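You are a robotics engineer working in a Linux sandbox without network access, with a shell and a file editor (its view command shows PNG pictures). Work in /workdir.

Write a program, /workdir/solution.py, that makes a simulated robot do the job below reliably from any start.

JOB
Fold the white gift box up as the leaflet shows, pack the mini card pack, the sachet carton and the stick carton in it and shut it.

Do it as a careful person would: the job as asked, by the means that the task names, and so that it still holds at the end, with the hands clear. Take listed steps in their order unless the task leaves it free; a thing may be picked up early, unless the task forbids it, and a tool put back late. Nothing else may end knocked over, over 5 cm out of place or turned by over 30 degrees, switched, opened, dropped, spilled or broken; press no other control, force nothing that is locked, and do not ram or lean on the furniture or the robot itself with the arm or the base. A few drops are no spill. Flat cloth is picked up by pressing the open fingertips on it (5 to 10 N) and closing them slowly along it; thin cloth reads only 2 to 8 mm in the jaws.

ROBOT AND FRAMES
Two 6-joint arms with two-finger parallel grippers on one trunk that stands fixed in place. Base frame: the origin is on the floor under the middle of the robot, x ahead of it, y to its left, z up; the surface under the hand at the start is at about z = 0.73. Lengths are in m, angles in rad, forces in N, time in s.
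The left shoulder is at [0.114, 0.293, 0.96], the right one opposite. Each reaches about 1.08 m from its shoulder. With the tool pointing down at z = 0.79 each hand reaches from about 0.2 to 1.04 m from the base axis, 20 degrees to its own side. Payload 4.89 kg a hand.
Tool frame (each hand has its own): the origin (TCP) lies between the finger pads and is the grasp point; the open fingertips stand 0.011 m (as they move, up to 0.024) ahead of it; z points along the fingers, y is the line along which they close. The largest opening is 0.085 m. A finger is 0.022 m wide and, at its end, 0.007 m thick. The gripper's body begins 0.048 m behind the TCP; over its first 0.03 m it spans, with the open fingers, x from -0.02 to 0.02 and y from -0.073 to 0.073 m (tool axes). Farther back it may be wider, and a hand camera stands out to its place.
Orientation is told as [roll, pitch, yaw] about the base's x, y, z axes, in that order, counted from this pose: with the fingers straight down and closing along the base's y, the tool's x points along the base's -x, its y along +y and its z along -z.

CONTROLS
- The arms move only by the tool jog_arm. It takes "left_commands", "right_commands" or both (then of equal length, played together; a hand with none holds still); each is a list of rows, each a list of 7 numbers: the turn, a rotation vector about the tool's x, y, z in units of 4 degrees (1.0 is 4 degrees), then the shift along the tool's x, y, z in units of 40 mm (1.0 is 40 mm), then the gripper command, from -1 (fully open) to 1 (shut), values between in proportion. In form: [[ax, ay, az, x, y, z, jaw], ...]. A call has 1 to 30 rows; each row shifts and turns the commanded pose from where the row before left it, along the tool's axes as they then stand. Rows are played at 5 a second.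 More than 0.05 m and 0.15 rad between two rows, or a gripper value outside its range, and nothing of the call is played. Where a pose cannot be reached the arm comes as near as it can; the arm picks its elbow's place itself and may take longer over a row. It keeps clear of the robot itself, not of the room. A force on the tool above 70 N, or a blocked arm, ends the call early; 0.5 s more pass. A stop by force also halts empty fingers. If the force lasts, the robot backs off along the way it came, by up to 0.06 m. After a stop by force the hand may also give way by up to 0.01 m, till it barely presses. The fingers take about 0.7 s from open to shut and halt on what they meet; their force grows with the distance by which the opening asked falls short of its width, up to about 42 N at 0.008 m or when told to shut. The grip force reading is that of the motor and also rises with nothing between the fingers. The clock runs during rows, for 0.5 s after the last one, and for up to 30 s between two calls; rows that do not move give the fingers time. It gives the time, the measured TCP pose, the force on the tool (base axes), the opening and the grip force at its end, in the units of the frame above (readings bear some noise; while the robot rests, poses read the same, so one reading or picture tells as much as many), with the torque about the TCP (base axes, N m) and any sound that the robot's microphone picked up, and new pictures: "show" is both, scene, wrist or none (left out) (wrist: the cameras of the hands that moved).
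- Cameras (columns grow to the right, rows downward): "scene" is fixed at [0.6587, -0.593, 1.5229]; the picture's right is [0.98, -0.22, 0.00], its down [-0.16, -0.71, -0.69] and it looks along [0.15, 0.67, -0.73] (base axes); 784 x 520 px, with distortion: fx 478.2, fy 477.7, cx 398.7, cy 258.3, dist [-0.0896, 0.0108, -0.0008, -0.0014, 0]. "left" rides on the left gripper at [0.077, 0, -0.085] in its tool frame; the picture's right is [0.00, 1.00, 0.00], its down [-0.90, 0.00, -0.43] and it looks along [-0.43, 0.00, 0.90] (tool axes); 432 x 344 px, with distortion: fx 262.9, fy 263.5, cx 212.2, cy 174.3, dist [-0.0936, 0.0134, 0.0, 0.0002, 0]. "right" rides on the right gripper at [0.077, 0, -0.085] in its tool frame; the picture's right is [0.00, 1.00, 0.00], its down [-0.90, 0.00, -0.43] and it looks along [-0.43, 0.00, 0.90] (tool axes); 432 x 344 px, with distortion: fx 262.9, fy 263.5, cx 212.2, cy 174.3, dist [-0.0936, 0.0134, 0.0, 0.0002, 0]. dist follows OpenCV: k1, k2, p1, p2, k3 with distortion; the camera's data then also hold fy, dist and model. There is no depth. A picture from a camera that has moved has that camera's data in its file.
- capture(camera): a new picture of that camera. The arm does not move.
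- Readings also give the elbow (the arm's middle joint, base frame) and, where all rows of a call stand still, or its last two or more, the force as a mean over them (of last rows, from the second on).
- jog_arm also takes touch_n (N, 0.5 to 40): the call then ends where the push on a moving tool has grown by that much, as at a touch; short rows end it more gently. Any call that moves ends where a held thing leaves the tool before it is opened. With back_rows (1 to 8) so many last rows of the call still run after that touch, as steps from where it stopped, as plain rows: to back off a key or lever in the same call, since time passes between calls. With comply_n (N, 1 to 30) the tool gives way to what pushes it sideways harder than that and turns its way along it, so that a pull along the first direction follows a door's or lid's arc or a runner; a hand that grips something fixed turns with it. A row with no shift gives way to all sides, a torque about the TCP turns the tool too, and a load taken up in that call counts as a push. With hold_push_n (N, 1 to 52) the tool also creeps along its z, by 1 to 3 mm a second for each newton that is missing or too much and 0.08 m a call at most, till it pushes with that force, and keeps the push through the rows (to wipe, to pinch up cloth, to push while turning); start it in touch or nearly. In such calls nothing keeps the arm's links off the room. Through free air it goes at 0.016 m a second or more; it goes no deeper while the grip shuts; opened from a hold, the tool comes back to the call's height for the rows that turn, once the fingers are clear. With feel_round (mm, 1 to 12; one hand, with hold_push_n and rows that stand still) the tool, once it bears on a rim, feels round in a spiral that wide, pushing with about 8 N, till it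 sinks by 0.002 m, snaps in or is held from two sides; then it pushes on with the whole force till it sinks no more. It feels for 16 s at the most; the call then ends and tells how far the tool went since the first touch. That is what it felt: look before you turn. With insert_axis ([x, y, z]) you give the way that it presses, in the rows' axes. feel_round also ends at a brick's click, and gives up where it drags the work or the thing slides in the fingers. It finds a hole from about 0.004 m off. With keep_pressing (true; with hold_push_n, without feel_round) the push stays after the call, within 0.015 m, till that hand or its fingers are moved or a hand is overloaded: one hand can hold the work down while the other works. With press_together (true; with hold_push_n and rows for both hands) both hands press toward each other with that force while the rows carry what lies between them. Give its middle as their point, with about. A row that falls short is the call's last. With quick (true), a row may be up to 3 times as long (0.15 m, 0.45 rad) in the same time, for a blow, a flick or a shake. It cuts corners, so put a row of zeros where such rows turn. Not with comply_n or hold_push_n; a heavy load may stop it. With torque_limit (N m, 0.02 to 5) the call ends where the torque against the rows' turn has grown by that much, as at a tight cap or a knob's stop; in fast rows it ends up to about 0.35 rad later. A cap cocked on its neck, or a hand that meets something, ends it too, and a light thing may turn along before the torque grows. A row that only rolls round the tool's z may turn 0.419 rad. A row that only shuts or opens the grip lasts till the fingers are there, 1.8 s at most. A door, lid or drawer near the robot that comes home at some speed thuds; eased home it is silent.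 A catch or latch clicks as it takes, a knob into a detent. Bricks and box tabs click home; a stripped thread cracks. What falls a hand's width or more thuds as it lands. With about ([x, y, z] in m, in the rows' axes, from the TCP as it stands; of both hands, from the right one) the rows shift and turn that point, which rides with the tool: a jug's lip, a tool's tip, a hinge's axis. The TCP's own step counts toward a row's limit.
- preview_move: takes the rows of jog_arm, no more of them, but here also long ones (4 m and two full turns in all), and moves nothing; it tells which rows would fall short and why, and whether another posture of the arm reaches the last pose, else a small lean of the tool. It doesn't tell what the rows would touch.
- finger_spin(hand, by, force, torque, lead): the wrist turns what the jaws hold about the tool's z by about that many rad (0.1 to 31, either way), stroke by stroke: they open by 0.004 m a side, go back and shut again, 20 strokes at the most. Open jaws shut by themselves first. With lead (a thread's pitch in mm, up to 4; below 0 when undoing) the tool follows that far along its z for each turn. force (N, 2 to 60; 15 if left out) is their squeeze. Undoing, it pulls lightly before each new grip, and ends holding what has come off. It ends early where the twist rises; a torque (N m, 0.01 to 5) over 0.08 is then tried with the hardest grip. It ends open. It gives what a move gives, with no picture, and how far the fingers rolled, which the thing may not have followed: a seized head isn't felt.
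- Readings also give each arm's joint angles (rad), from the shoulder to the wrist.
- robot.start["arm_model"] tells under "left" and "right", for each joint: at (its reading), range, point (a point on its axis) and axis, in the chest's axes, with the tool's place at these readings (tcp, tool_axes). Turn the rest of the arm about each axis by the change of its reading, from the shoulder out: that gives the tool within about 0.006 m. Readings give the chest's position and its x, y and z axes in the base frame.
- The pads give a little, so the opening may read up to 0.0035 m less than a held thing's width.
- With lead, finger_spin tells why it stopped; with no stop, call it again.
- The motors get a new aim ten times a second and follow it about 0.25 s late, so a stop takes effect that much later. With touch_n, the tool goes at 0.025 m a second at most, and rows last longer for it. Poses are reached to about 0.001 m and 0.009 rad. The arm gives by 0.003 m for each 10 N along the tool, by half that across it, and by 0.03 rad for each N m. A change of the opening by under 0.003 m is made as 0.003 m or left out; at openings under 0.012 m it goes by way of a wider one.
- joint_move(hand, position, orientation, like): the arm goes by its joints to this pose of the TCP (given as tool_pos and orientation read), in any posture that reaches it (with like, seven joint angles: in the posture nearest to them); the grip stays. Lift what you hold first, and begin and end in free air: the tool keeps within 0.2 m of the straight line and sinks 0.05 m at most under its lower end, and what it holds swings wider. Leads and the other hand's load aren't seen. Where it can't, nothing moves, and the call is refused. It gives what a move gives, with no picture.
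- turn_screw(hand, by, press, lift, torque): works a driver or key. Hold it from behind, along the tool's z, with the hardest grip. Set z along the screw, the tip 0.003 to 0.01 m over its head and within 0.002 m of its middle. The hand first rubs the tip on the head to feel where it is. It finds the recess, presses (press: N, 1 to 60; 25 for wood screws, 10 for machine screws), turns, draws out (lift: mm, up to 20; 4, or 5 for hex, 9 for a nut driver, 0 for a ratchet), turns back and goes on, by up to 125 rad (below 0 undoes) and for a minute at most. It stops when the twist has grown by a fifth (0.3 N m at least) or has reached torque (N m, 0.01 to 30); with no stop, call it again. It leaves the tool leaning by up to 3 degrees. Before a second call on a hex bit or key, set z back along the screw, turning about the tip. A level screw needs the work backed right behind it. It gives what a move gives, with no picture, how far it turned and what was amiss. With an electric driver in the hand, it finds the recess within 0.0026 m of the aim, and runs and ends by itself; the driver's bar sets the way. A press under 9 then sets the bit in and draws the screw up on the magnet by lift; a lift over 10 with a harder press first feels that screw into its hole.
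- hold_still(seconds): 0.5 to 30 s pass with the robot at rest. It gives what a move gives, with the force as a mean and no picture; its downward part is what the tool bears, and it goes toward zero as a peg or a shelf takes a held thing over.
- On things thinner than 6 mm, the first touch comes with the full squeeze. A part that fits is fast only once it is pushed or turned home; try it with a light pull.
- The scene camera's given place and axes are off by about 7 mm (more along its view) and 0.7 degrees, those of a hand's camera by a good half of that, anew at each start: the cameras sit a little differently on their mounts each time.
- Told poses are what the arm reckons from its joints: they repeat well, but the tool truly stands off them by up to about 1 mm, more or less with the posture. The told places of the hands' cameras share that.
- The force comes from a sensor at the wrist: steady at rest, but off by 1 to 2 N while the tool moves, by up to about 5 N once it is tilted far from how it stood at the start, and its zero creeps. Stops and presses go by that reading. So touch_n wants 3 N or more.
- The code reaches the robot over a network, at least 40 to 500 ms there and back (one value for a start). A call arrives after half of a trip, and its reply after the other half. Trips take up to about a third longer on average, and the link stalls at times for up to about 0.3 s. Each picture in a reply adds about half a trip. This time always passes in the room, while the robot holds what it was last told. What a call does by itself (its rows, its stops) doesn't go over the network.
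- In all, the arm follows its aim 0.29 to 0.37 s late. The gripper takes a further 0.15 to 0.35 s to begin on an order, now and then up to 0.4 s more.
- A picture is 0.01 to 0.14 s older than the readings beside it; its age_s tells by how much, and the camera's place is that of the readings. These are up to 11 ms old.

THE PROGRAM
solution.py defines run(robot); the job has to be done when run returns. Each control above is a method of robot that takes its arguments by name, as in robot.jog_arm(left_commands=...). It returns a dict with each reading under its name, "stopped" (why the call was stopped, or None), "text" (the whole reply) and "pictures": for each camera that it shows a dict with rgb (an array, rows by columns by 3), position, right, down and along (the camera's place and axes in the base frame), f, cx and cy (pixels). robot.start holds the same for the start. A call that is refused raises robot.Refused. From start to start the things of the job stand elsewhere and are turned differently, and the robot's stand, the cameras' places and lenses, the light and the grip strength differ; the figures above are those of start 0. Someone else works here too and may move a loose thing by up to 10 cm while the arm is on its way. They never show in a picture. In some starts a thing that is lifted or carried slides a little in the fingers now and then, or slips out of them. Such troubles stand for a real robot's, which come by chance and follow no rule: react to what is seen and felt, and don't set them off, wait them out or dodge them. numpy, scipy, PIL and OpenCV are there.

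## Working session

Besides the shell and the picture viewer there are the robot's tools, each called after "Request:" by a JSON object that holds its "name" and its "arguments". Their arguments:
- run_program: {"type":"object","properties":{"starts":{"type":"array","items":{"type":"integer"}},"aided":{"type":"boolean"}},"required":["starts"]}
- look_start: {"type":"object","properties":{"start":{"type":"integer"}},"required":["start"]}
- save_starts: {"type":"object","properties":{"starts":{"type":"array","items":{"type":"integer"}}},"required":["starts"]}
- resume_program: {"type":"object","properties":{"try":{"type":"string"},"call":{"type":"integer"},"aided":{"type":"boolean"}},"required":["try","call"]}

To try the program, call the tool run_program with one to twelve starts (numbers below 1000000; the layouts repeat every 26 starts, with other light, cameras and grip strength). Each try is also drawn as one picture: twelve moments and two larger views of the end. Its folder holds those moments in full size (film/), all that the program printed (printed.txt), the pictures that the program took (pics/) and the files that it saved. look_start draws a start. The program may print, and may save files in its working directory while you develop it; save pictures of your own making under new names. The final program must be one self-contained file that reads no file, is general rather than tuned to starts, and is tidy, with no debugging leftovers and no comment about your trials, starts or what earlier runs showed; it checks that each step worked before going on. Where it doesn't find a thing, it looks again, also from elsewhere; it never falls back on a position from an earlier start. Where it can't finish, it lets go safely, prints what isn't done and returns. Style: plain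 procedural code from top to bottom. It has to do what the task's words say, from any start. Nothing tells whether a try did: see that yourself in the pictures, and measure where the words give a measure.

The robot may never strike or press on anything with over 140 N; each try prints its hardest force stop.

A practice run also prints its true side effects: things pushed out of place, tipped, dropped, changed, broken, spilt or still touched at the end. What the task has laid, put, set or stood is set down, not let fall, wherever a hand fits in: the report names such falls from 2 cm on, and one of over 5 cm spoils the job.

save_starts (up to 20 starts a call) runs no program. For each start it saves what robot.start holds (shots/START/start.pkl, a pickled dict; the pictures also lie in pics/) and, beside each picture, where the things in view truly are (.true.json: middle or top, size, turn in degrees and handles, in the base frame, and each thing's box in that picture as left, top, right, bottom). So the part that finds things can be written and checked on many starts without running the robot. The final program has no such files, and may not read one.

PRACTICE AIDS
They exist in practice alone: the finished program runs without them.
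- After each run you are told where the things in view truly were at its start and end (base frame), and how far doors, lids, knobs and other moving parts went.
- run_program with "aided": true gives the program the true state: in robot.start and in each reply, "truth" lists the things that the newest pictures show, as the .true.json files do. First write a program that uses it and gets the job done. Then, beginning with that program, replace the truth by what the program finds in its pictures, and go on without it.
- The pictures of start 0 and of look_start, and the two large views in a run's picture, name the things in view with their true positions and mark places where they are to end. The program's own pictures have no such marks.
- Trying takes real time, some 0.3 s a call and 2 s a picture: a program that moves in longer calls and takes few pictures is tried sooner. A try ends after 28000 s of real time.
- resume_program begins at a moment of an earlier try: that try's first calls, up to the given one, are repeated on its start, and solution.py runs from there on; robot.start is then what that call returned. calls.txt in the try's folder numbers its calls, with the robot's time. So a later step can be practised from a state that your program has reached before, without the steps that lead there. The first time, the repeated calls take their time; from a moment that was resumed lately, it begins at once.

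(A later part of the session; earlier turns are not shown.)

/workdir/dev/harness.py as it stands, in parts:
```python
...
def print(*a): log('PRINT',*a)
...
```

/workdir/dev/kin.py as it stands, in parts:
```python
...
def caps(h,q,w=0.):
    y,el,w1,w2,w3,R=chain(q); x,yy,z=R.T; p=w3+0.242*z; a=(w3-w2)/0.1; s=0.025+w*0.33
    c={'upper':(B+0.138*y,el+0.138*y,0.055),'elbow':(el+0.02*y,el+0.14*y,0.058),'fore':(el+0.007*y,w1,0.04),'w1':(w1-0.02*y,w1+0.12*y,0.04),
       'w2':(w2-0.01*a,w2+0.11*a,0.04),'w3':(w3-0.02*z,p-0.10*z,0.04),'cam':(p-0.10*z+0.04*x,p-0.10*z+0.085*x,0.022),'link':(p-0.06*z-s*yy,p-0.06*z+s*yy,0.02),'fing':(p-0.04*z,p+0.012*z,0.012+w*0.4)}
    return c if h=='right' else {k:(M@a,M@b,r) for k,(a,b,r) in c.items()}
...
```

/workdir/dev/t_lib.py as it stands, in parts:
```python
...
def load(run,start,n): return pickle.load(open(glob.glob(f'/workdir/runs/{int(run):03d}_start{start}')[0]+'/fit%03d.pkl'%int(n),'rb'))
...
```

```bash
cd /workdir; cat dev/p_pack.py dev/p_lid.py; cat dev/harness.py; cat dev/last dev/tail dev/mk2
```

```text
# ---------------------------------------------------------------- packing

def item_camera(hand, middle, yaw, period=180.0):
    """Of the headings along an item, the one nearest to the shoulder, in the box frame."""
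    toward = heading(ARM_BASE[hand] - middle)
    return toward + wrap(yaw - toward, period) - state["box"]["yaw"]


def rough_place(hand, name):
    """Where an item's colour shows in a wide view, from the fixed camera or else from the hand."""
    for outlook in (None, (-150, -260), (0, 0), (-260, -60)):
        view = look(hand, *outlook, shoulder_side(hand), 300) if outlook else snap("scene")
        found = find_item(view, name, box_origin(), 700)
        if found and found[2] < 16:
            return found[0]
    raise Unfinished(f"the {name} was not found")


def spot_item(hand, name, middle):
    """Middle and heading of an item, measured from close above it; `middle` is where it was last seen."""
    for swing, height in ((0, 170), (0, 140), (35, 170), (-35, 170)):
        for _ in range(3):
            found = find_item(look(hand, *to_box(middle)[:2], shoulder_side(hand) + swing, height), name, middle, 130)
            if not found or found[2] > 16:
                break
            steady = np.linalg.norm(found[0] - middle) < 12 and height < 170
            middle, yaw, misfit = found
            beyond = stretch(hand, middle) > GRASP_REACH
            if misfit < 2.5 and (steady or beyond):
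                return middle, yaw
            height = 150 if beyond else 100
        middle = rough_place(hand, name)
    raise Unfinished(f"the {name} could not be measured")


def draw_nearer(hand, name, middle, yaw):
    """Hook a fingertip behind an item that lies too far off to grasp, and draw it closer."""
    side = item_camera(hand, middle, yaw, 90.0)
    toward = heading(ARM_BASE[hand] - middle) - state["box"]["yaw"]
    half = (corners_of(name, yaw) @ box_axes() @ unit(side)).max()
    lean = np.clip((stretch(hand, middle) + half - 870) / 4.6, 0, 42)
    axes = attitude(side + 90 * np.sign(wrap(toward - side)), toward, lean)
    start = to_box(middle) - (half + bulge(axes, unit(side)) + 9) * unit(side) + (7 + bulge(axes, Z)) * Z
    pull = 9 + (stretch(hand, middle) - GRASP_REACH + 10) / np.cos(np.radians(toward - side))
    go_over(hand, start + 25 * Z, axes, height=90)
    if move(hand, [at(start, axes)], step=5, touch_n=6):
        move(hand, [at(start + pull * unit(side), axes)], step=10)
        move(hand, [shifted(hand, 8 * (Z - unit(side)))])
    travel(hand, [rise(hand, 60)])
    note("drawn", hand, None)


def carry(hand, name, place, axes):
    """Carry the held item above the box's walls and lower it onto a place; tells whether it got right down."""
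    gap = state[hand + "_gap"]
    if not move(hand, [rise(hand, 78), (place + 73 * Z, axes, gap)], step=25, rest=1, carrying=True):
        raise Unfinished(f"the {name} slipped out")
    for _ in range(2):
        move(hand, [(place - 2 * Z, axes, gap)], step=4, carrying=True, touch_n=6)
        if measured(hand)[0][2] < place[2] + 8:
            return True
    return False


def put_in(hand, name, middle, yaw):
    """Grasp an item across its width and set it down in its place in the box, or else back where it lay."""
    width = SIZES[name][1]
    camera = item_camera(hand, middle, yaw)
    toward = heading(ARM_BASE[hand] - middle) - state["box"]["yaw"]
    lean = max(0.0, (stretch(hand, middle) - 905) / 4.6)
    place, axes, _ = at(to_box(middle) + (7.5 + 0.5 * lean) * Z, attitude(camera, toward, lean), width)
    travel(hand, [(place + 85 * Z, axes, width + 14)])
    if not move(hand, [(place, axes, width + 14)], step=5, touch_n=6):
        raise Unfinished(f"the fingers met something beside the {name}")
    move(hand, [(place, axes, width - 5)], rest=4)
    note("grasp", hand, None)
    if abs(opening(hand) - width + 0.5) > 2.5:
        raise Unfinished(f"the {name} is not in the fingers")
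    slot = at((*SLOTS[name], 7.0 + 0.5 * lean), attitude(0, 0, lean * np.cos(np.radians(toward - camera))), width)
    if not carry(hand, name, *slot[:2]):
        carry(hand, name, place, axes)
        raise Unfinished(f"something is in the way of the {name}")
    note("set", hand, None)


def is_packed(name, middle, yaw):
    """In the box, clear of where the wings and the flap come down."""
    x, y, _ = to_box(middle + corners_of(name, yaw)).T
    return np.abs(x).max() < 93 and -64 < y.min() and y.max() < 77


def pack_item(hand, name, middle):
    for _ in range(7):
        locate(y=20, hand=hand)
        middle, yaw = spot_item(hand, name, middle)
        if is_packed(name, middle, yaw):
            return
        try:
            (draw_nearer if stretch(hand, middle) > GRASP_REACH else put_in)(hand, name, middle, yaw)
        except Unfinished as trouble:
            print("Trouble:", trouble)
        middle = to_world(tip(hand) * (1, 1, 0))
        move(hand, [shifted(hand, 0 * Z, SIZES[name][1] + 8)], rest=3)
    raise Unfinished(f"the {name} could not be packed")


def pack():
    places = {name: rough_place("right", name) for name in SIZES}
    hand = min(ARM_BASE, key=lambda name: stretch(name, places["mini card pack"]) + stretch(name, box_origin()))
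    stow("left" if hand == "right" else "right")
    if hand == "left":
        views = [look(hand, 0, 20, camera, height) for camera, height in ((0, 230), (-70, 150))]
        state["box"] = fit(views, state["box"], mount_doubts(hand))
        learn_white(views[0])
        note("survey", None, views)
    for name in sorted(SIZES, key=lambda name: stretch(hand, places[name])):
        pack_item(hand, name, places[name])
    if hand == "left":
        stow(hand)
# ---------------------------------------------------------------- the lid

def fold_flap(attempt):
    """The flap is left springy: its rubbing on the front wall is what keeps the lid shut."""
    travel("right", [rise("right"), at((-15, 350, 130), attitude(0))])
    pin("left", 25, 178, leaning_left(36, -50))
    fold_from_table("flap", np.array([-10, FLAP_Y, HALF]), Y, FLAP, attitude(0, -90, 2), 136 + 5 * attempt)


def fold_far_wing(attempt):
    travel("right", [rise("right"), at((-160, 240, 130), attitude(90))])
    pin("left", 25, 178, leaning_left(36, -50))
    fold_from_table("far wing", np.array([-WING_X, 228, HALF]), -X, WING, attitude(90, 0, 2), 163 + 5 * attempt)


def fold_near_wing(attempt):
    pin("right", -40, 205, attitude(90, 150, 8))
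    fold_from_below(np.array([WING_X, 222, HALF]), WING, attitude(-62, -62, 46), 167 + 5 * attempt)


def raise_lid(attempt):
    """Tilt the back wall up from below, so that a finger can later get behind the lid."""
    place_box(EDGE_INSET, 112, state["table"][0] + 180)
    pin("right", -20, 20, attitude(175, 180, 6), 28)
    axes = attitude(-38, -38, 58)
    hinge = np.array([99, WALL_Y, HALF])
    points = []
    for angle in np.radians(np.arange(0, 65, 4)):
        radial, ahead = np.cos(angle) * Y + np.sin(angle) * Z, np.cos(angle) * Z - np.sin(angle) * Y
        points.append(hinge + 112 * radial - 17 * ahead)
    lift_from_below(points, axes)


def fold_lid_panels():
    place_box(EDGE_INSET, 112, state["table"][0] + 180)
    carry_out(fold_flap, {"flap": (62, 94)}, y=170)
    carry_out(fold_far_wing, {"far wing": (88, 104)}, y=130)
    carry_out(fold_near_wing, {"near wing": (88, 104)}, y=130)


def lift_lid():
    carry_out(raise_lid, {"back wall": (12, 36), "lid": (-6, 22)}, y=130)
    place_box(122, 112, state["table"][0] + 180)


def lid_frame(angle):
    """Directions along the lid and out of its top, with the lid tipped over from upright."""
    cos, sin = np.cos(np.radians(angle)), np.sin(np.radians(angle))
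    return cos * Z - sin * Y, cos * Y + sin * Z


def fork(angle, radius=60.0, pitch=None):
    """Open right hand with one finger on the lid and, unless a pitch is given, the other behind the back wall."""
    radial, normal = lid_frame(angle)
    front = np.array([45, WALL_Y, WALL + HALF]) + radius * radial + HALF * normal
    if pitch is None:
        pitch = np.degrees(np.arccos((WALL_Y + HALF - front[1]) / FORK))
    rear = turn(X, -pitch) @ Y
    return at(front + rear * FORK / 2 + normal * max(0.0, 6.5 * rear @ normal), attitude(0, 90, pitch), FORK)


def on_flap(angle, slope, reach, axes):
    """Left fingertip on the flap, which hangs `slope` degrees inward of plumb, `reach` from its crease."""
    hang, outside = turn(X, slope) @ -Z, turn(X, slope) @ -Y
    crease = np.array([45, WALL_Y, WALL + HALF]) + (FLAP_Y - LID_Y) * lid_frame(angle)[0]
    corner = -11 * axes[:, 0] + 6.5 * np.sign(axes[1, 1]) * axes[:, 1]
    return at(crease + reach * hang + HALF * outside - corner, axes)


def tip_lid_over():
    axes = attitude(0, 90, 25)
    rising = flap_path(np.array([45, WALL_Y, HALF]), Y, FLAP_Y + HALF - WALL_Y, axes, np.arange(18.0, 90.0, 4.0), 22.0)
    rear = turn(X, -25) @ Y * FORK / 2
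    rising = [at(fingertips(waypoint) + rear, axes, FORK) for waypoint in rising]
    go_over("right", fingertips(rising[0]) + 28 * Y, axes, FORK, height=230)
    pin("left", 70, -74, attitude(-40, -40, 45), 18, WALL + 2 * HALF)
    move("right", rising, rest=1)
    note("lift", "right")
    move("right", [fork(angle, 128, 25) for angle in np.arange(0, 51, 5)], rest=1)
    note("over", "right")
    move("right", [fork(50, 60, 37)], step=10)
    move("right", [fork(50)], step=3, rest=1)
    note("fork", "right")


def tuck_flap():
    """While the right hand brings the lid down, the left one keeps the flap inside the front wall."""
    axes = attitude(-40, -40, 45)
    move("left", [shifted("left", 12 * Z), shifted("left", (10, -45, 20)), on_flap(62, -68, 36, axes)], step=20, rest=1)
    settle("left")
    move("right", [fork(angle) for angle in (54, 58, 63)], rest=1)
    note("fork", "right")
    move("left", [on_flap(62, slope, 36, axes) for slope in np.arange(-55, -7, 6)], rest=1)
    note("flap", "left")
    for angle, slope, reach in ((66, -5, 35), (69, -3, 33), (72, -2, 28), (75, -4, 21), (78, -12, 15)):
        move("right", [fork(angle + 2)], rest=1)
        move("left", [on_flap(angle, slope, reach, axes)], rest=1)
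        note("tuck", "left")
    move("left", [shifted("left", (0, -25, 3)), shifted("left", (40, -45, 40))], step=10, rest=1)
    note("off", "left")
    move("right", [fork(angle) for angle in (86, 90, 93.5)], step=2, rest=1)
    note("down", "right")
    wait(5)
    move("right", [shifted("right", (0, 8, 15))], step=4, rest=1)
    travel("right", [rise("right", 220)])
    note("free", "right")


def close_lid(attempt):
    tip_lid_over()
    tuck_flap()


def shut_box():
    carry_out(close_lid, {"back wall": (82, 98), "lid": (84, 98)})
# ---- DEV
import sys,pickle,traceback,time,builtins
np.set_printoptions(precision=1,suppress=True,linewidth=200)
LOG=open('log.txt','w'); FITS=[]
def log(*a): builtins.print(*a,file=LOG,flush=True)
def print(*a): log('PRINT',*a)
NAMES={'side':'side','ear':'ear'}
def mine(k): return k.replace('right','near').replace('left','far').replace('lid wing','wing').replace('lid flap','flap')
def short(k): return ''.join(w[0] for w in k.split()) if k not in('flap','far wing') else {'flap':'fl','far wing':'fwg'}[k]
REF={'':(0,0),'near side':(130.6,0),'far side':(-130.6,0),'lid':(0,216.3),'back wall':(0,110.8),'front wall':(0,-110.7),'flap':(0,317.3),'inner wall':(0,-174.9)}
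def things(r):
    t=r.get('truth') or []
    if isinstance(t,dict): t=t['things']
    return {mine(x['name'].replace('white gift box','').strip()):x for x in t}
def angles(r): return ' '.join(short(k)+':%.0f'%v['now'] for k,v in things(r).items() if 'now' in v and abs(v['now'])>0.9)
def truth_pose(T):
    A=[];B=[]
    if '' not in T: return None
    for k,v in REF.items():
        if k in T and abs(T[k].get('now',0))<1 and T[k]['centre'][2]<0.7325: A.append(v);B.append(T[k]['centre'][:2])
    if len(A)<2: return np.r_[np.array(T['']['centre'][:2])*1000,730],T['']['yaw']
    A=np.array(A,float);B=np.array(B)*1000
    yaw=np.degrees(np.angle(np.sum(((B-B.mean(0))@[1,1j])*np.conj((A-A.mean(0))@[1,1j]))))
    return np.r_[B.mean(0)-turn(Z,yaw)[:2,:2]@A.mean(0),730],yaw
def peek():
    h=state['robot']; return h.jog_arm(left_commands=[[0]*6+[float(np.clip(1-state['left_gap']/42.5,-1,1))]],right_commands=[[0]*6+[float(np.clip(1-state['right_gap']/42.5,-1,1))]],show='both')
def snap(camera):
    r=state['robot'].capture(camera=camera); v=as_view(camera,r['pictures'][camera]); v['T']=things(r); return v
def slim(v): return {**{k:x for k,x in v.items() if k!='shades'},'rgb':v['rgb'].astype(np.uint8)}
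def versus(T,m,panels=()):
    p=truth_pose(T); o=''
    if p: o='err %s %.1f'%((((m['x'],m['y'],730)-p[0])@turn(Z,m['yaw']))[:2],wrap(m['yaw']-p[1]))
    for k in PANELS:
        t=T.get(k,{}).get('now')
        if k in panels or (t is not None and abs(t-m[k])>5): o+=' %s:%.0f/%s'%(short(k),m[k],'?' if t is None else '%.0f'%t)
    return o
def keep(*a): FITS.append(a); pickle.dump(a,open('fit%03d.pkl'%len(FITS),'wb')); return len(FITS)
def note(tag,hand,cam='scene'):
    r=state['reply']
    if hand is None:
        b=state['box']
        if tag=='fit':
            v,panels,m=cam; n=keep(tag,slim(v),panels,dict(b),m)
            log(f" fit{n} t{r['time']:.0f} moved",to_box((m['x'],m['y'],730))[:2],'%.1f'%wrap(m['yaw']-b['yaw']),'sh%.2f'%share_seen(v,m),versus(v.get('T',{}),m,panels))
        elif tag=='survey':
            n=keep(tag,[slim(v) for v in cam],dict(b)); log(f' survey{n}',box_origin()[:2],'%.0f'%b['yaw'],np.round([share_seen(v,b) for v in cam],2).tolist(),versus(cam[0].get('T',{}),b))
        elif tag=='item':
            name,f,v=cam; t=v.get('T',{}).get(name)
            if not f or f[2]>16:
                if t and in_sight(v,project(v,1000*np.array(t['centre']))) and sys._getframe(2).f_code.co_name!='is_packed': log(' item',name[:4],v['camera'][0],'none',keep(tag,slim(v),name,dict(b)))
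                return
            if not any(x[0]=='item' and np.array_equal(x[1]['place'],v['place']) and v['camera']!='scene' for x in FITS[-1:]): keep(tag,slim(v),name,dict(b))
            log(f' item{len(FITS)}',name[:4],v['camera'][0],to_box(f[0])[:2].round(),'r%.1f'%f[2],*(['err',(f[0]-1000*np.array(t['centre']))[:2],'%.0f'%wrap(f[1]-t['yaw'],180),'z%.0f'%(t['centre'][2]*1000)] if t else []))
        elif tag=='amiss':
            if cam: log(' AMISS',cam)
        else: log(' '+tag,np.round(cam,2).tolist())
        return
    e=(measured(hand)[0]-state[hand][0])@box_axes(); a=''
    if cam and VERB: a=angles(state['robot'].capture(camera=hand))
    if VERB or tag in QUIET: log(f"{tag} {hand[0]} t{r['time']:.0f}",tip(hand).round(),'e',e,'F',force(hand).round(),'w%.1f'%opening(hand),a)
QUIET={'grasp','set','seat','pinch'}
_move=move
def move(hand,waypoints,*a,**k):
    ok=_move(hand,waypoints,*a,**k); r=state['reply']
    snd=[l[:80] for l in r['text'].split('\n') if 'sound' in l or 'heard' in l]
    if snd: log('   ',*snd)
    if not ok: log('   stop',hand[0],tip(hand).round(),'F',force(hand).round(),r['stopped'][:70])
    return ok
_travel=travel
def travel(hand,waypoints,*a,**k):
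    try: _travel(hand,waypoints,*a,**k)
    except Unfinished:
        log('   MISS',[f.name for f in traceback.extract_stack()[-4:-1]],fingertips(waypoints[-1]).round(),'got',tip(hand).round(),'%.0f'%np.degrees(Rotation.from_matrix(state[hand][1].T@waypoints[-1][1]).magnitude()),'q',np.degrees(state['reply'][hand+'_joint angles']).round()); raise
def run(robot):
    robot_start=robot.start; t0=time.time()
    state.update(pickle.loads(SAVED) if SAVED else {}); state['robot']=robot; state['reply']=robot.start
    if SAVED and 'white' not in state: state['white']={'right':np.array([.03,-.06]),'scene':np.array([.04,-.08])}
    if not SAVED:
        for h in('left','right'): settle(h); state[h+'_gap']=85.
    try:
        for s in STAGES:
            log('==',s,'t%.0f'%state['reply']['time'],time.strftime('%H:%M:%S'),'cpu%.0f'%time.process_time()); globals()[s]()
            wait(0.5); r=state['reply']
            pickle.dump((r['time'],{k:v for k,v in state.items() if k not in('robot','reply')}),open(s+'.pkl','wb'))
        log('DONE t%.0f'%r['time'],time.strftime('%H:%M:%S'))
    except Exception as e:
        log('FAIL',repr(e)[:200],[f'{f.name}:{f.lineno}' for f in traceback.extract_tb(e.__traceback__)][1:])
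        for h in('left','right'): log(h,tip(h),'e',(measured(h)[0]-state[h][0])@box_axes(),'F',force(h),'q',np.degrees(state['reply'][h+'_joint angles']).round())
        log(state['reply']['text'][:200].split('\n')[0]); log(angles(peek()))
cd /workdir; for d in $(ls -d runs/* | tail -${1:-1}); do echo "#### $d"; cat $d/log.txt | sed 's/  */ /g; s/\[ /[/g; s/ \]/]/g; s/\. / /g; s/\.\]/]/g' | grep -E "${2:-.}" | cut -c1-${3:-170}; done
cd /workdir; dev/last ${3:-1} . 400 | sed -n "/== $1/,\$p" | sed 's/ wt:86.[0-9]* iw:94.[0-9]*//; s/ \(wt\|iw\|fw\|[nf][fb]e\|ns\|fs\):\(8[6-9]\|9[0-4]\)\b//g' | cut -c1-170 | head -${2:-50}
cd /workdir; python dev/mock.py $1 $3 > /tmp/a & python dev/mock.py $2 $3 > /tmp/b; wait; cat /tmp/a /tmp/b | grep :
```

```bash
cd /workdir; cat dev/mock.py; cat dev/kin.py; cat dev/grip.py
```

```text
"dev/mock.py stages  : kinematic dry run; prints per stage worst stretch L (max 817), |q6|, clearance"
import sys,os,pickle; sys.path.insert(0,'/workdir/dev'); os.chdir('/workdir')
from kin import *
import kin
import json,glob
def layout(k):
    T={}
    for f in glob.glob(f'shots/{k}/pics/*.true.json'):
        for t in json.load(open(f))['things']: T[t['name']]=t
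    return T
TURNED=(1,2,3,4,9,20,22)
class F:
    def __matmul__(s,o): return 10.
    def __getitem__(s,i): return 20.
    __array_ufunc__=None
class Robot:
    def __init__(s,k):
        d=pickle.load(open(f'shots/{k}/start.pkl','rb')); s.q={h:np.delete(d[h+'_joint angles'],2) for h in('left','right')}
        s.P={h:fk(h,s.q[h]) for h in s.q}; s.w={h:0.085 for h in s.q}; s.t=0; s.reset(); s.start=s.rep()
    def reset(s): s.m={'Ll':0,'Lr':0,'q6':0,'lim':9,'c':(9,''),'own':(9,''),'z':(9,''),'dq':0}
    def rep(s):
        r={'stopped':None,'text':'','time':s.t}
        for h,(p,R) in s.P.items():
            r.update({h+'_tool_pos':p,h+'_orientation':Rot.from_matrix(R@np.diag([-1.,1,-1])).as_euler('xyz'),h+'_force':np.zeros(3),h+'_grip_width':s.w[h],h+'_joint angles':np.insert(s.q[h],2,0)})
        return r
    def jog_arm(s,left_commands=None,right_commands=None,**k):
        C={h:c for h,c in(('left',left_commands),('right',right_commands)) if c}; n=max(map(len,C.values())); assert n<=30; m=s.m
        for i in range(n):
            for h,c in C.items():
                r=np.array(c[i]); p,R=s.P[h]; assert np.linalg.norm(r[3:6])*.04<=.05 and np.linalg.norm(r[:3])*np.radians(4)<=.15,r
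                s.P[h]=p+R@r[3:6]*.04,R@Rot.from_rotvec(r[:3]*4,degrees=True).as_matrix(); s.w[h]=(1-r[6])*.0425
                q,L=ik(h,*s.P[h],s.q[h]); m['dq']=max(m['dq'],abs(q-s.q[h]).max()); s.q[h]=q; m['L'+h[0]]=max(m['L'+h[0]],L); m['q6']=max(m['q6'],abs(q[5]))
                v=np.r_[(q-LO)[:5],(HI-q)[:5],q[4],np.pi-q[4]]; m['j']=(h[0]+str(v.argmin())) if v.min()<m['lim'] else m.get('j'); m['lim']=min(m['lim'],v.min()); m['own']=min(m['own'],own(h,q,s.w[h]))
                for nm,(a,b,rr) in caps(h,q,s.w[h]).items():
                    if nm in('fing','upper'): continue
                    for e in(a,b):
                        m['z']=min(m['z'],(np.hypot(max(s.edge-e[:2]@s.inw,0),max(e[2]-.73,0))-rr,h[0]+nm+'T'),(np.hypot(max(e[0]-.19,0),max(e[2]-.80,0))-rr,h[0]+nm+'P'))
            m['c']=min(m['c'],clear(s.q['left'],s.q['right'],s.w['left'],s.w['right']))
        s.t+=n*.2+.8; return s.rep()
    def hold_still(s,seconds): return s.rep()
def dry(stages,cases):
    res={}
    for case in cases:
        k,_,e=case.partition('e'); k=int(k); tab=(-45. if k in TURNED else 0.,float(e or 568)); T=layout(k); g={}
        for part in('move','see','fold','pack','lid'): exec(open(f'dev/p_{part}.py').read(),g)
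        st=g['state']; rb=Robot(k); rb.inw=g['unit'](tab[0])[:2]; rb.edge=tab[1]/1000; b=T['white gift box']; turn=g['turn']; Z=g['Z']
        st.update(robot=rb,reply=rb.start,table=tab,box={**dict.fromkeys(g['PANELS'],0.),'x':b['centre'][0]*1000,'y':b['centre'][1]*1000,'yaw':b['yaw']})
        for h in('left','right'): g['settle'](h); st[h+'_gap']=85.
        I={n:[np.r_[np.array(T[n]['centre'][:2])*1000,730],T[n]['yaw']] for n in g['SIZES']}
        c=0.54*I['sachet carton'][0]+0.46*I['stick carton'][0]
        tray=c+np.array([(x,y,0) for x in range(-74,75,12) for y in range(-122,123,4)])@turn(Z,I['mini card pack'][1]).T
        st['tray']=tray
        def locate(*a,y=60.,hand='right'):
            g['look'](hand,-45,y,0,250,15)
        def spot_item(hand,name,_):
            m,yaw=I[name] or (g['box_origin'](),0); g['look'](hand,*g['to_box'](m)[:2],g['shoulder_side'](hand),170); g['look'](hand,*g['to_box'](m)[:2],g['item_camera'](hand,m,yaw),100); return m,yaw
        def wrapf(n):
            f=g[n]
            def w(*a,**k):
                name=n if n not in('carry_out',) else a[0].__name__
                rb.reset(); f(*a,**k); m=rb.m; fm=lambda v,lim:f"{v[0]*1000:.0f}{v[1]}" if v[0]<lim else ''
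                if n=='put_in': I[a[1]]=None
                if n=='draw_nearer': I[a[1]][0]=a[2]+(g['ARM_BASE'][a[0]]-a[2])*(1,1,0)*(1-912/g['stretch'](a[0],a[2]))
                L=max(m['Ll'],m['Lr'])*1000
                w_=' '.join(x for x in[f"L{m['Ll']*1000:.0f}/{m['Lr']*1000:.0f}" if L>800 else '',f"q6={np.degrees(m['q6']):.0f}" if m['q6']>2.97 else '',f"lim{np.degrees(m['lim']):.0f}{m['j']}" if m['lim']<.12 else '',f"dq{np.degrees(m['dq']):.0f}" if m['dq']>.4 else '',fm(m['c'],.035),fm(m['own'],.03),fm(m['z'],.012)] if x)
                res.setdefault(name,[])
                if w_: res[name].append(f'{case}: {w_}')
            g[n]=w
        g.update(locate=locate,note=lambda*a:a[0]=='station' and res.setdefault('s',[]).append(f'{case}:{a[2][0]}/{a[2][1]:.0f}'),force=lambda h:F(),print=lambda*a:None,snap=lambda c:None,spot_item=spot_item,rough_place=lambda h,n:I[n][0],
                 fit=lambda v,m,d:m,learn_white=lambda v:0,find_item=lambda*a:None,is_packed=lambda n,*a:I[n] is None,opening=lambda h:rb.w[h]*1000+(4.5 if 18<rb.w[h]*1000<50 else 0))
        def carry_out(step,limits,y=0.):
            step(0); st['box'].update({n:sum(l)/2 for n,l in limits.items()}); g['clear_hands'](); locate(y=y)
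        g['carry_out']=carry_out
        def seat(f=g['seat_tabs']):
            try: f()
            except g['Unfinished'] as e:
                if 'firm' not in str(e): raise
        g['seat_tabs']=seat
        for n in('carry_out','drag_to_edge','place_box','put_in','draw_nearer','stow'): wrapf(n)
        for s in stages: g[s]()
        res.setdefault('time',[]).append('%.0f'%rb.t)
    for s,v in res.items(): print(s,' | '.join(v))
if __name__=='__main__': dry(sys.argv[2].split(',') if len(sys.argv)>2 else ['fold_sides','fold_ears','fold_front','fold_lid_panels','lift_lid','pack','shut_box'],sys.argv[1].split(','))
import numpy as np
from scipy.spatial.transform import Rotation as Rot
LO=np.array([-2.967,-1.658,0.035,-1.152,-2.967,-3.054]); HI=np.array([2.967,1.955,2.862,4.765,2.967,3.054])
M=np.diag([1.,-1,1])
def Rz(a): c,s=np.cos(a),np.sin(a); return np.array([[c,-s,0],[s,c,0],[0,0,1.]])
def Ry(a): c,s=np.cos(a),np.sin(a); return np.array([[c,0,s],[0,1,0],[-s,0,c]])
def Rx(a): c,s=np.cos(a),np.sin(a); return np.array([[1.,0,0],[0,c,-s],[0,s,c]])
B=np.array([0.06,-0.42,0.96])
def chain(q):
    "right arm"
    A=Rz(q[0]); y=A[:,1]
    el=B+A@Ry(q[1])@[0,0,0.425]; w1=el+A@Ry(q[1]+q[2])@[0,0,0.392]+0.007*y
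    w2=w1+0.127*y; C=A@Ry(q[1]+q[2]-q[3]); w3=w2+0.1*C[:,0]
    R=C@Rx(np.pi/2-q[4])@Rz(-q[5])@np.diag([-1.,1,-1])
    return y,el,w1,w2,w3,R
def fk(h,q):
    *_,w3,R=chain(q); p=w3+0.242*R[:,2]
    return (p,R) if h=='right' else (M@p,M@R@M)
def ik(h,p,R,q0=None):
    "returns joints, elbow stretch (max .817)"
    if h=='left': p,R=M@p,M@R@M
    w3=p-0.242*R[:,2]; d=w3-B; rho=np.hypot(d[0],d[1])
    q1=np.arctan2(d[1],d[0])-np.arcsin(min(1,0.134/rho)); A=Rz(q1)
    z=A.T@R[:,2]; q5=np.arccos(np.clip(z[1],-1,1))
    pit=np.arctan2(-z[0],-z[2]); C=A@Ry(pit)
    T=(C@Rx(np.pi/2-q5)).T@R@np.diag([-1.,1,-1]); q6=-np.arctan2(T[1,0],T[0,0])
    w=A.T@(w3-0.1*C[:,0]-B); L=np.hypot(w[0],w[2])
    q3=np.arccos(np.clip((L*L-0.425**2-0.392**2)/(2*0.425*0.392),-1,1))
    q2=np.arctan2(w[0],w[2])-np.arctan2(0.392*np.sin(q3),0.425+0.392*np.cos(q3))
    q4=(q2+q3-pit+1.3)%(2*np.pi)-1.3
    q=np.array([q1,q2,q3,q4,q5,q6])
    if q0 is not None: q[5]=q0[5]+(q6-q0[5]+np.pi)%(2*np.pi)-np.pi
    return q,L
def caps(h,q,w=0.):
    y,el,w1,w2,w3,R=chain(q); x,yy,z=R.T; p=w3+0.242*z; a=(w3-w2)/0.1; s=0.025+w*0.33
    c={'upper':(B+0.138*y,el+0.138*y,0.055),'elbow':(el+0.02*y,el+0.14*y,0.058),'fore':(el+0.007*y,w1,0.04),'w1':(w1-0.02*y,w1+0.12*y,0.04),
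       'w2':(w2-0.01*a,w2+0.11*a,0.04),'w3':(w3-0.02*z,p-0.10*z,0.04),'cam':(p-0.10*z+0.04*x,p-0.10*z+0.085*x,0.022),'link':(p-0.06*z-s*yy,p-0.06*z+s*yy,0.02),'fing':(p-0.04*z,p+0.012*z,0.012+w*0.4)}
    return c if h=='right' else {k:(M@a,M@b,r) for k,(a,b,r) in c.items()}
T=np.linspace(0,1,9)[:,None]
def segd(a,b):
    P=a[0]+T*(a[1]-a[0]); d=b[1]-b[0]; t=np.clip((P-b[0])@d/(d@d),0,1)
    return np.linalg.norm(P-b[0]-t[:,None]*d,axis=1).min()-a[2]-b[2]
def clear(ql,qr,wl=0,wr=0):
    a,b=caps('left',ql,wl),caps('right',qr,wr)
    return min((segd(a[i],b[j]),i+'-'+j) for i in a for j in b)
def own(h,q,w=0):
    c=caps(h,q,w)
    return min((segd(c[i],c[j]),i+'-'+j) for i in('cam','link','w3') for j in('upper','fore'))
if __name__=='__main__':
    import pickle
    np.set_printoptions(precision=3,suppress=True)
    for s in(24,1):
        d=pickle.load(open(f'shots/{s}/start.pkl','rb'))
        for h in('left','right'):
            q=np.delete(d[h+'_joint angles'],2); p,R=fk(h,q)
            print(p-d[h+'_tool_pos'],R.round(2).tolist(),ik(h,p,R)[0]-q)
"shut-gripper point cloud against the box model (box frame)"
exec(open('/workdir/dev/t_lib.py').read())
def cloud():
    P=[]
    for s in np.arange(0,100,2.):
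        hy=np.interp(s,[20,48,72],[7,31,46]); hx=11 if s<=20 else 13.5 if s<=38 else 19.5
        for u in np.linspace(-1,1,9): P+=[(hx*u,hy,-s),(hx*u,-hy,-s),(hx,hy*u,-s),(-hx,hy*u,-s)]
    return np.array(P)
CL=cloud()
def gap(tipp,axes,angles,inset=60,skip=0):
    P=(CL@axes.T+tipp)[CL[:,2]<=-skip]; S=-CL[CL[:,2]<=-skip,2]; best=(1e9,)
    m={**dict.fromkeys(PANELS,0.),'x':0,'y':0,'yaw':0,**angles}
    for n,(A,sh) in panel_frames(m).items():
        L=(P+730*Z-sh)@A; O=PANELS[n][1]; E=np.roll(O,-1,0)-O
        t=np.clip(((L[:,None,:2]-O[:,:2])*E[:,:2]).sum(2)/(E**2).sum(1),0,1); d=np.linalg.norm(L[:,None,:2]-O[:,:2]-t[...,None]*E[:,:2],axis=2).min(1)
        inw=np.cross(Z,E); ins=(L@inw.T>(O*inw).sum(1)).all(1); d[ins]=0
        D=np.hypot(d,np.maximum(abs(L[:,2]-1.5)-1.5,0)); i=D.argmin(); best=min(best,(round(D[i],1),short(n),int(S[i])))
    T=np.hypot(np.maximum(P[:,0]-inset,0),np.maximum(P[:,2],0)).min()
    return best,round(T)
BOX={'front wall':90,'wall top':88,'inner wall':92,'near side':90,'far side':90,**{k:90 for k in PANELS if k.endswith(' ear')},'flap':78,'near wing':95,'far wing':95}
```

```bash
cd /workdir; for s in 27 31; do echo "### $s"; cat runs/047_start$s/log.txt | sed 's/  */ /g; s/\[ /[/g; s/ \]/]/g; s/\. / /g; s/\.\]/]/g' | cut -c1-200; done
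```

```text
### 27
== survey t0 05:00:28 cpu0
 first [0.84, 0.98]
 survey1 [553.5 -577.6] 133 [0.98, 0.96, 0.88, 0.74] err [0.6 0.2] 0.1
 edge [88.73, 315.12, 617.76]
== fold_sides t22 05:00:50 cpu7
 station [100.0, 18.74]
 fit2 t34 moved [2.5 -0.3] -0.1 sh0.92 err [0.3 0.4] 0.1
 station [100.0, 18.74]
 fit3 t90 moved [0.3 -0.6] -0.4 sh0.89 err [0.1 -0.1] 0.1 fs:86/86 ffe:-15/-13 fbe:-14/-13
 station [60.0, -21.26]
 fit4 t108 moved [0.3 0] -0.0 sh0.91 err [0.4 0.2] 0.0
 fit5 t147 moved [-3.6 0.5] -0.8 sh0.81 err [0.1 -0.2] 0.0 ns:87/86 nfe:-14/-13 nbe:-12/-13
== fold_ears t150 05:01:59 cpu9
 station [110.32, -13.26]
 fit6 t166 moved [0.7 0.4] 0.2 sh0.87 err [0.6 -0.1] 0.0
 stop r [-116 -15 47] F [-2 2 -0] stopped in row 17 (right hand): the force on the tool changed by as mu
 fit7 t264 moved [-1.5 1.5] -0.0 sh0.87 err [0.1 0.1] 0.2 ns:79/79 nbe:91/91 fs:87/87 ffe:89/89 fbe:90/90
 station [60.0, -61.26]
 fit8 t282 moved [0.2 -0.3] 0.1 sh0.83 err [0.9 0.2] 0.1
 stop l [107 -16 48] F [2 -2 -0] stopped in row 20 (left hand): the force on the tool changed by as muc
 fit9 t338 moved [-1.6 0.5] 0.1 sh0.89 err [0.6 0.2] 0.1 ns:87/87 nfe:92/91
== fold_front t340 05:03:41 cpu11
 stop l [92 -198 55] F [-0 -0 2] stopped in row 11 (left hand): the arm was blocked; the commanded pose
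 MISS ['carry_out', 'lock_front', 'roll_front'] [30 -197 49] got [92 -198 55] 0 q [28 54 0 94 182 40 26]
PRINT Trouble: the left hand did not reach its place
 stop l [105 -189 73] F [1 1 -1] stopped in row 5 (left hand): the arm was blocked; the commanded pose 
 fit10 t378 moved [-1 -1.1] 0.1 sh0.84 err [0.1 0.2] -0.1 fw:46/46
 AMISS ['front wall']
 stop l [112 -205 56] F [1 1 2] stopped in row 10 (left hand): the arm was blocked; the commanded pose
 MISS ['carry_out', 'lock_front', 'roll_front'] [30 -197 49] got [112 -205 56] 0 q [28 53 0 98 184 40 26]
PRINT Trouble: the left hand did not reach its place
 stop l [120 -207 73] F [1 -0 -0] stopped in row 5 (left hand): the arm was blocked (forearm on somethin
 stop l [119 -204 85] F [-1 -0 0] stopped in row 3 (left hand): the arm was blocked; the commanded pose 
 MISS ['fold_front', 'carry_out', 'clear_hands'] [250 -220 150] got [119 -204 85] 71 q [28 48 0 101 181 40 25]
FAIL Unfinished('the left hand did not reach its place') ['fold_front:998', 'carry_out:801', 'clear_hands:266', 'travel:1309', 'travel:213']
left [118.6 -204.3 85.4] e [0 0 0] F [0 0 0] q [28 48 0 101 181 40 25]
right [-30.3 39.2 2.7] e [-0.3 -0.7 0.8] F [0.2 0.1 0.6] q [-26 25 0 123 142 86 -88]
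time: 405.1
fbe:89 fs:87 nbe:91 ffe:89 ns:87 fw:48 iw:1 nfe:91 wt:1
### 31
== survey t0 05:00:27 cpu0
 first [0.73, 0.97]
 survey1 [778.1 -5.6] 180 [0.98, 0.95, 0.89, 0.74] err [-0.1 0.8] 0.1
 edge [79.19, 360.06, 569.08]
== fold_sides t21 05:00:47 cpu7
 station [100.0, 120.0]
 fit2 t34 moved [7.6 -7.4] 3.4 sh0.93 err [0.2 1.1] -0.0
 station [100.0, 120.0]
 fit3 t93 moved [0.3 0.4] -0.3 sh0.93 err [0 0.8] -0.1 fs:87/86 ffe:-14/-14 fbe:-14/-14
 station [60.0, 120.0]
 fit4 t111 moved [-0.2 1] 0.2 sh0.89 err [0.1 0.3] -0.0
 fit5 t151 moved [-3.4 -0.4] -0.6 sh0.80 err [0.6 0.3] -0.0 ns:88/88 nfe:-18/-18 nbe:-17/-18
== fold_ears t154 05:01:58 cpu8
 stop r [-76 123 26] F [-1 0 0] stopped in row 10 (right hand): the force on the tool changed by as mu
PRINT Trouble: an ear stuck
 fit6 t213 moved [12.1 9.2] -13.0 sh0.81 err [-0.6 0.2] 0.2 ns:78/79 nbe:-45/-18 fs:87/87 ffe:72/71 fbe:12/13
 AMISS ['far front ear', 'far back ear', 'near back ear']
 stop r [-115 -14 47] F [-3 0 1] stopped in row 17 (right hand): the force on the tool changed by as mu
 fit7 t313 moved [-0.2 -0.1] -0.4 sh0.84 err [0.4 0.2] -0.1 ns:80/80 nbe:92/92 fs:87/87 ffe:93/92 fbe:93/93
 stop l [110 -15 48] F [-0 0 0] stopped in row 20 (left hand): the force on the tool changed by as muc
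 fit8 t371 moved [-0.4 0.2] -0.1 sh0.87 err [-0.3 0.5] 0.0 ns:89/88 nfe:90/89
== fold_front t374 05:03:56 cpu11
 stop l [106 -166 -31] F [1 1 -1] stopped in row 9 (left hand): the force on the tool changed by as much
PRINT Trouble: the fingers did not get under the card
 fit9 t402 moved [0.4 0.6] 0.0 sh0.86 err [0.1 0.9] -0.0 fw:0/0
 AMISS ['front wall']
 stop l [106 -166 -32] F [-0 1 -0] stopped in row 9 (left hand): the force on the tool changed by as much
PRINT Trouble: the fingers did not get under the card
 fit10 t431 moved [0.1 0.5] 0.0 sh0.87 err [-0.1 0.7] 0.0 fw:0/0
 AMISS ['front wall']
 stop l [106 -166 -31] F [-0 0 -0] stopped in row 8 (left hand): the force on the tool changed by as much
PRINT Trouble: the fingers did not get under the card
 fit11 t460 moved [0.1 0.4] 0.0 sh0.86 err [-0.4 0.6] 0.0 fw:0/0
 AMISS ['front wall']
FAIL Unfinished('not in place: front wall') ['fold_front:998', 'carry_out:807']
left [249.7 -221.5 150.4] e [-0.5 -0 -0.4] F [0.1 0.1 0.5] q [20 4 0 123 127 90 -25]
right [-45.8 -0.1 250] e [0 0 0] F [0 0 0] q [11 32 0 68 87 84 24]
time: 460.2
fs:87 fbe:92 ffe:92 nfe:89 nbe:92 ns:88
```

```bash
cd /workdir; ls runs/047_start27 runs/047_start27/film; tail -12 runs/047_start27/calls.txt; cat runs/047_start27/printed.txt | tail -20
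```

```text
runs/047_start27:
calls.txt
film
film.png
fit001.pkl
fit002.pkl
fit003.pkl
fit004.pkl
fit005.pkl
fit006.pkl
fit007.pkl
fit008.pkl
fit009.pkl
fit010.pkl
fold_ears.pkl
fold_sides.pkl
log.txt
pics
printed.txt
solution.py
survey.pkl

runs/047_start27/film:
00_0s.png
01_26s.png
02_44s.png
03_70s.png
04_95s.png
05_114s.png
06_147s.png
07_177s.png
08_232s.png
09_305s.png
10_364s.png
11_408s.png
121 378.2 s capture
122 383.0 s jog_arm
123 384.4 s jog_arm
124 386.1 s jog_arm
125 389.6 s jog_arm
126 392.4 s jog_arm
127 397.5 s jog_arm
128 399.7 s jog_arm
129 402.4 s jog_arm
130 404.0 s jog_arm
131 405.1 s jog_arm
132 407.1 s jog_arm
```

View /workdir/runs/047_start27/film/11_408s.png

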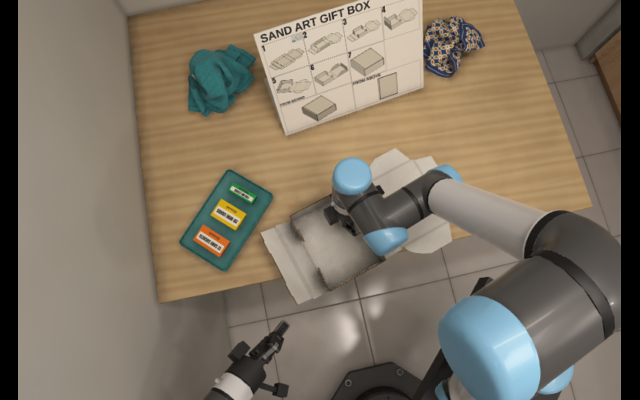

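```bash
cd /workdir; cat > /tmp/k.py <<'E'
import sys; sys.path.insert(0,'/workdir/dev')
from kin import *
np.set_printoptions(precision=3,suppress=True)
for q in ([28,54,94,182,40,26],[28,53,98,184,40,26],[28,48,101,181,40,25]):
    q=np.radians(q); c=caps('left',q)
    print({k:(a.round(3).tolist(),b.round(3).tolist()) for k,(a,b,r) in c.items()})
E
python /tmp/k.py; python - <<'E'
import json,glob
for k in (1,20,14):
  T={}
  for f in glob.glob(f'/workdir/shots/{k}/pics/*.true.json'):
    for t in json.load(open(f))['things']: T[t['name']]=t
  print(k,{n:(t['centre'],t.get('size'),t['yaw']) for n,t in T.items() if 'gift' not in n or n=='white gift box'})
E
```

```text
{'upper': ([-0.005, 0.298, 0.96], [0.299, 0.137, 1.21]), 'elbow': ([0.354, 0.241, 1.21], [0.298, 0.135, 1.21]), 'fore': ([0.36, 0.252, 1.21], [0.544, 0.155, 0.877]), 'w1': ([0.553, 0.173, 0.877], [0.487, 0.049, 0.877]), 'w2': ([0.477, 0.047, 0.872], [0.565, -0.0, 0.939]), 'w3': ([0.558, 0.021, 0.944], [0.551, -0.116, 0.858]), 'cam': ([0.513, -0.109, 0.849], [0.47, -0.1, 0.839]), 'link': ([0.557, -0.137, 0.816], [0.542, -0.162, 0.857]), 'fing': ([0.549, -0.167, 0.826], [0.547, -0.211, 0.798])}
{'upper': ([-0.005, 0.298, 0.96], [0.295, 0.139, 1.216]), 'elbow': ([0.35, 0.243, 1.216], [0.294, 0.137, 1.216]), 'fore': ([0.356, 0.254, 1.216], [0.524, 0.165, 0.873]), 'w1': ([0.534, 0.183, 0.873], [0.468, 0.059, 0.873]), 'w2': ([0.457, 0.057, 0.867], [0.546, 0.01, 0.933]), 'w3': ([0.54, 0.031, 0.938], [0.531, -0.106, 0.851]), 'cam': ([0.493, -0.098, 0.843], [0.45, -0.089, 0.833]), 'link': ([0.536, -0.127, 0.809], [0.522, -0.152, 0.85]), 'fing': ([0.528, -0.156, 0.818], [0.526, -0.2, 0.79])}
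{'upper': ([-0.005, 0.298, 0.96], [0.274, 0.15, 1.244]), 'elbow': ([0.329, 0.254, 1.244], [0.273, 0.148, 1.244]), 'fore': ([0.336, 0.266, 1.244], [0.514, 0.171, 0.908]), 'w1': ([0.523, 0.188, 0.908], [0.458, 0.065, 0.908]), 'w2': ([0.447, 0.063, 0.903], [0.537, 0.015, 0.967]), 'w3': ([0.53, 0.036, 0.972], [0.521, -0.1, 0.884]), 'cam': ([0.482, -0.092, 0.876], [0.439, -0.083, 0.866]), 'link': ([0.525, -0.121, 0.842], [0.511, -0.146, 0.882]), 'fing': ([0.517, -0.15, 0.851], [0.514, -0.194, 0.823])}
1 {'white gift box': ([0.554, -0.578, 0.731], [0.203, 0.163, 0.003], 133.0), 'mini card pack': ([0.801, -0.339, 0.742], [0.08, 0.052, 0.016], 2.0), 'sachet carton': ([0.798, -0.259, 0.742], [0.085, 0.048, 0.016], 1.0), 'stick carton': ([0.803, -0.406, 0.742], [0.075, 0.026, 0.016], 3.0)}
20 {'white gift box': ([0.515, -0.587, 0.731], [0.203, 0.163, 0.003], 153.0), 'mini card pack': ([0.755, -0.301, 0.742], [0.08, 0.052, 0.016], 55.0), 'sachet carton': ([0.689, -0.255, 0.742], [0.085, 0.048, 0.016], 54.0), 'stick carton': ([0.81, -0.339, 0.742], [0.075, 0.026, 0.016], 56.0)}
14 {'white gift box': ([0.734, 0.149, 0.731], [0.203, 0.163, 0.003], -169.0), 'mini card pack': ([0.688, 0.512, 0.742], [0.08, 0.052, 0.016], -163.0), 'sachet carton': ([0.711, 0.435, 0.742], [0.085, 0.048, 0.016], -164.0), 'stick carton': ([0.669, 0.576, 0.742], [0.075, 0.026, 0.016], -162.0)}
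```

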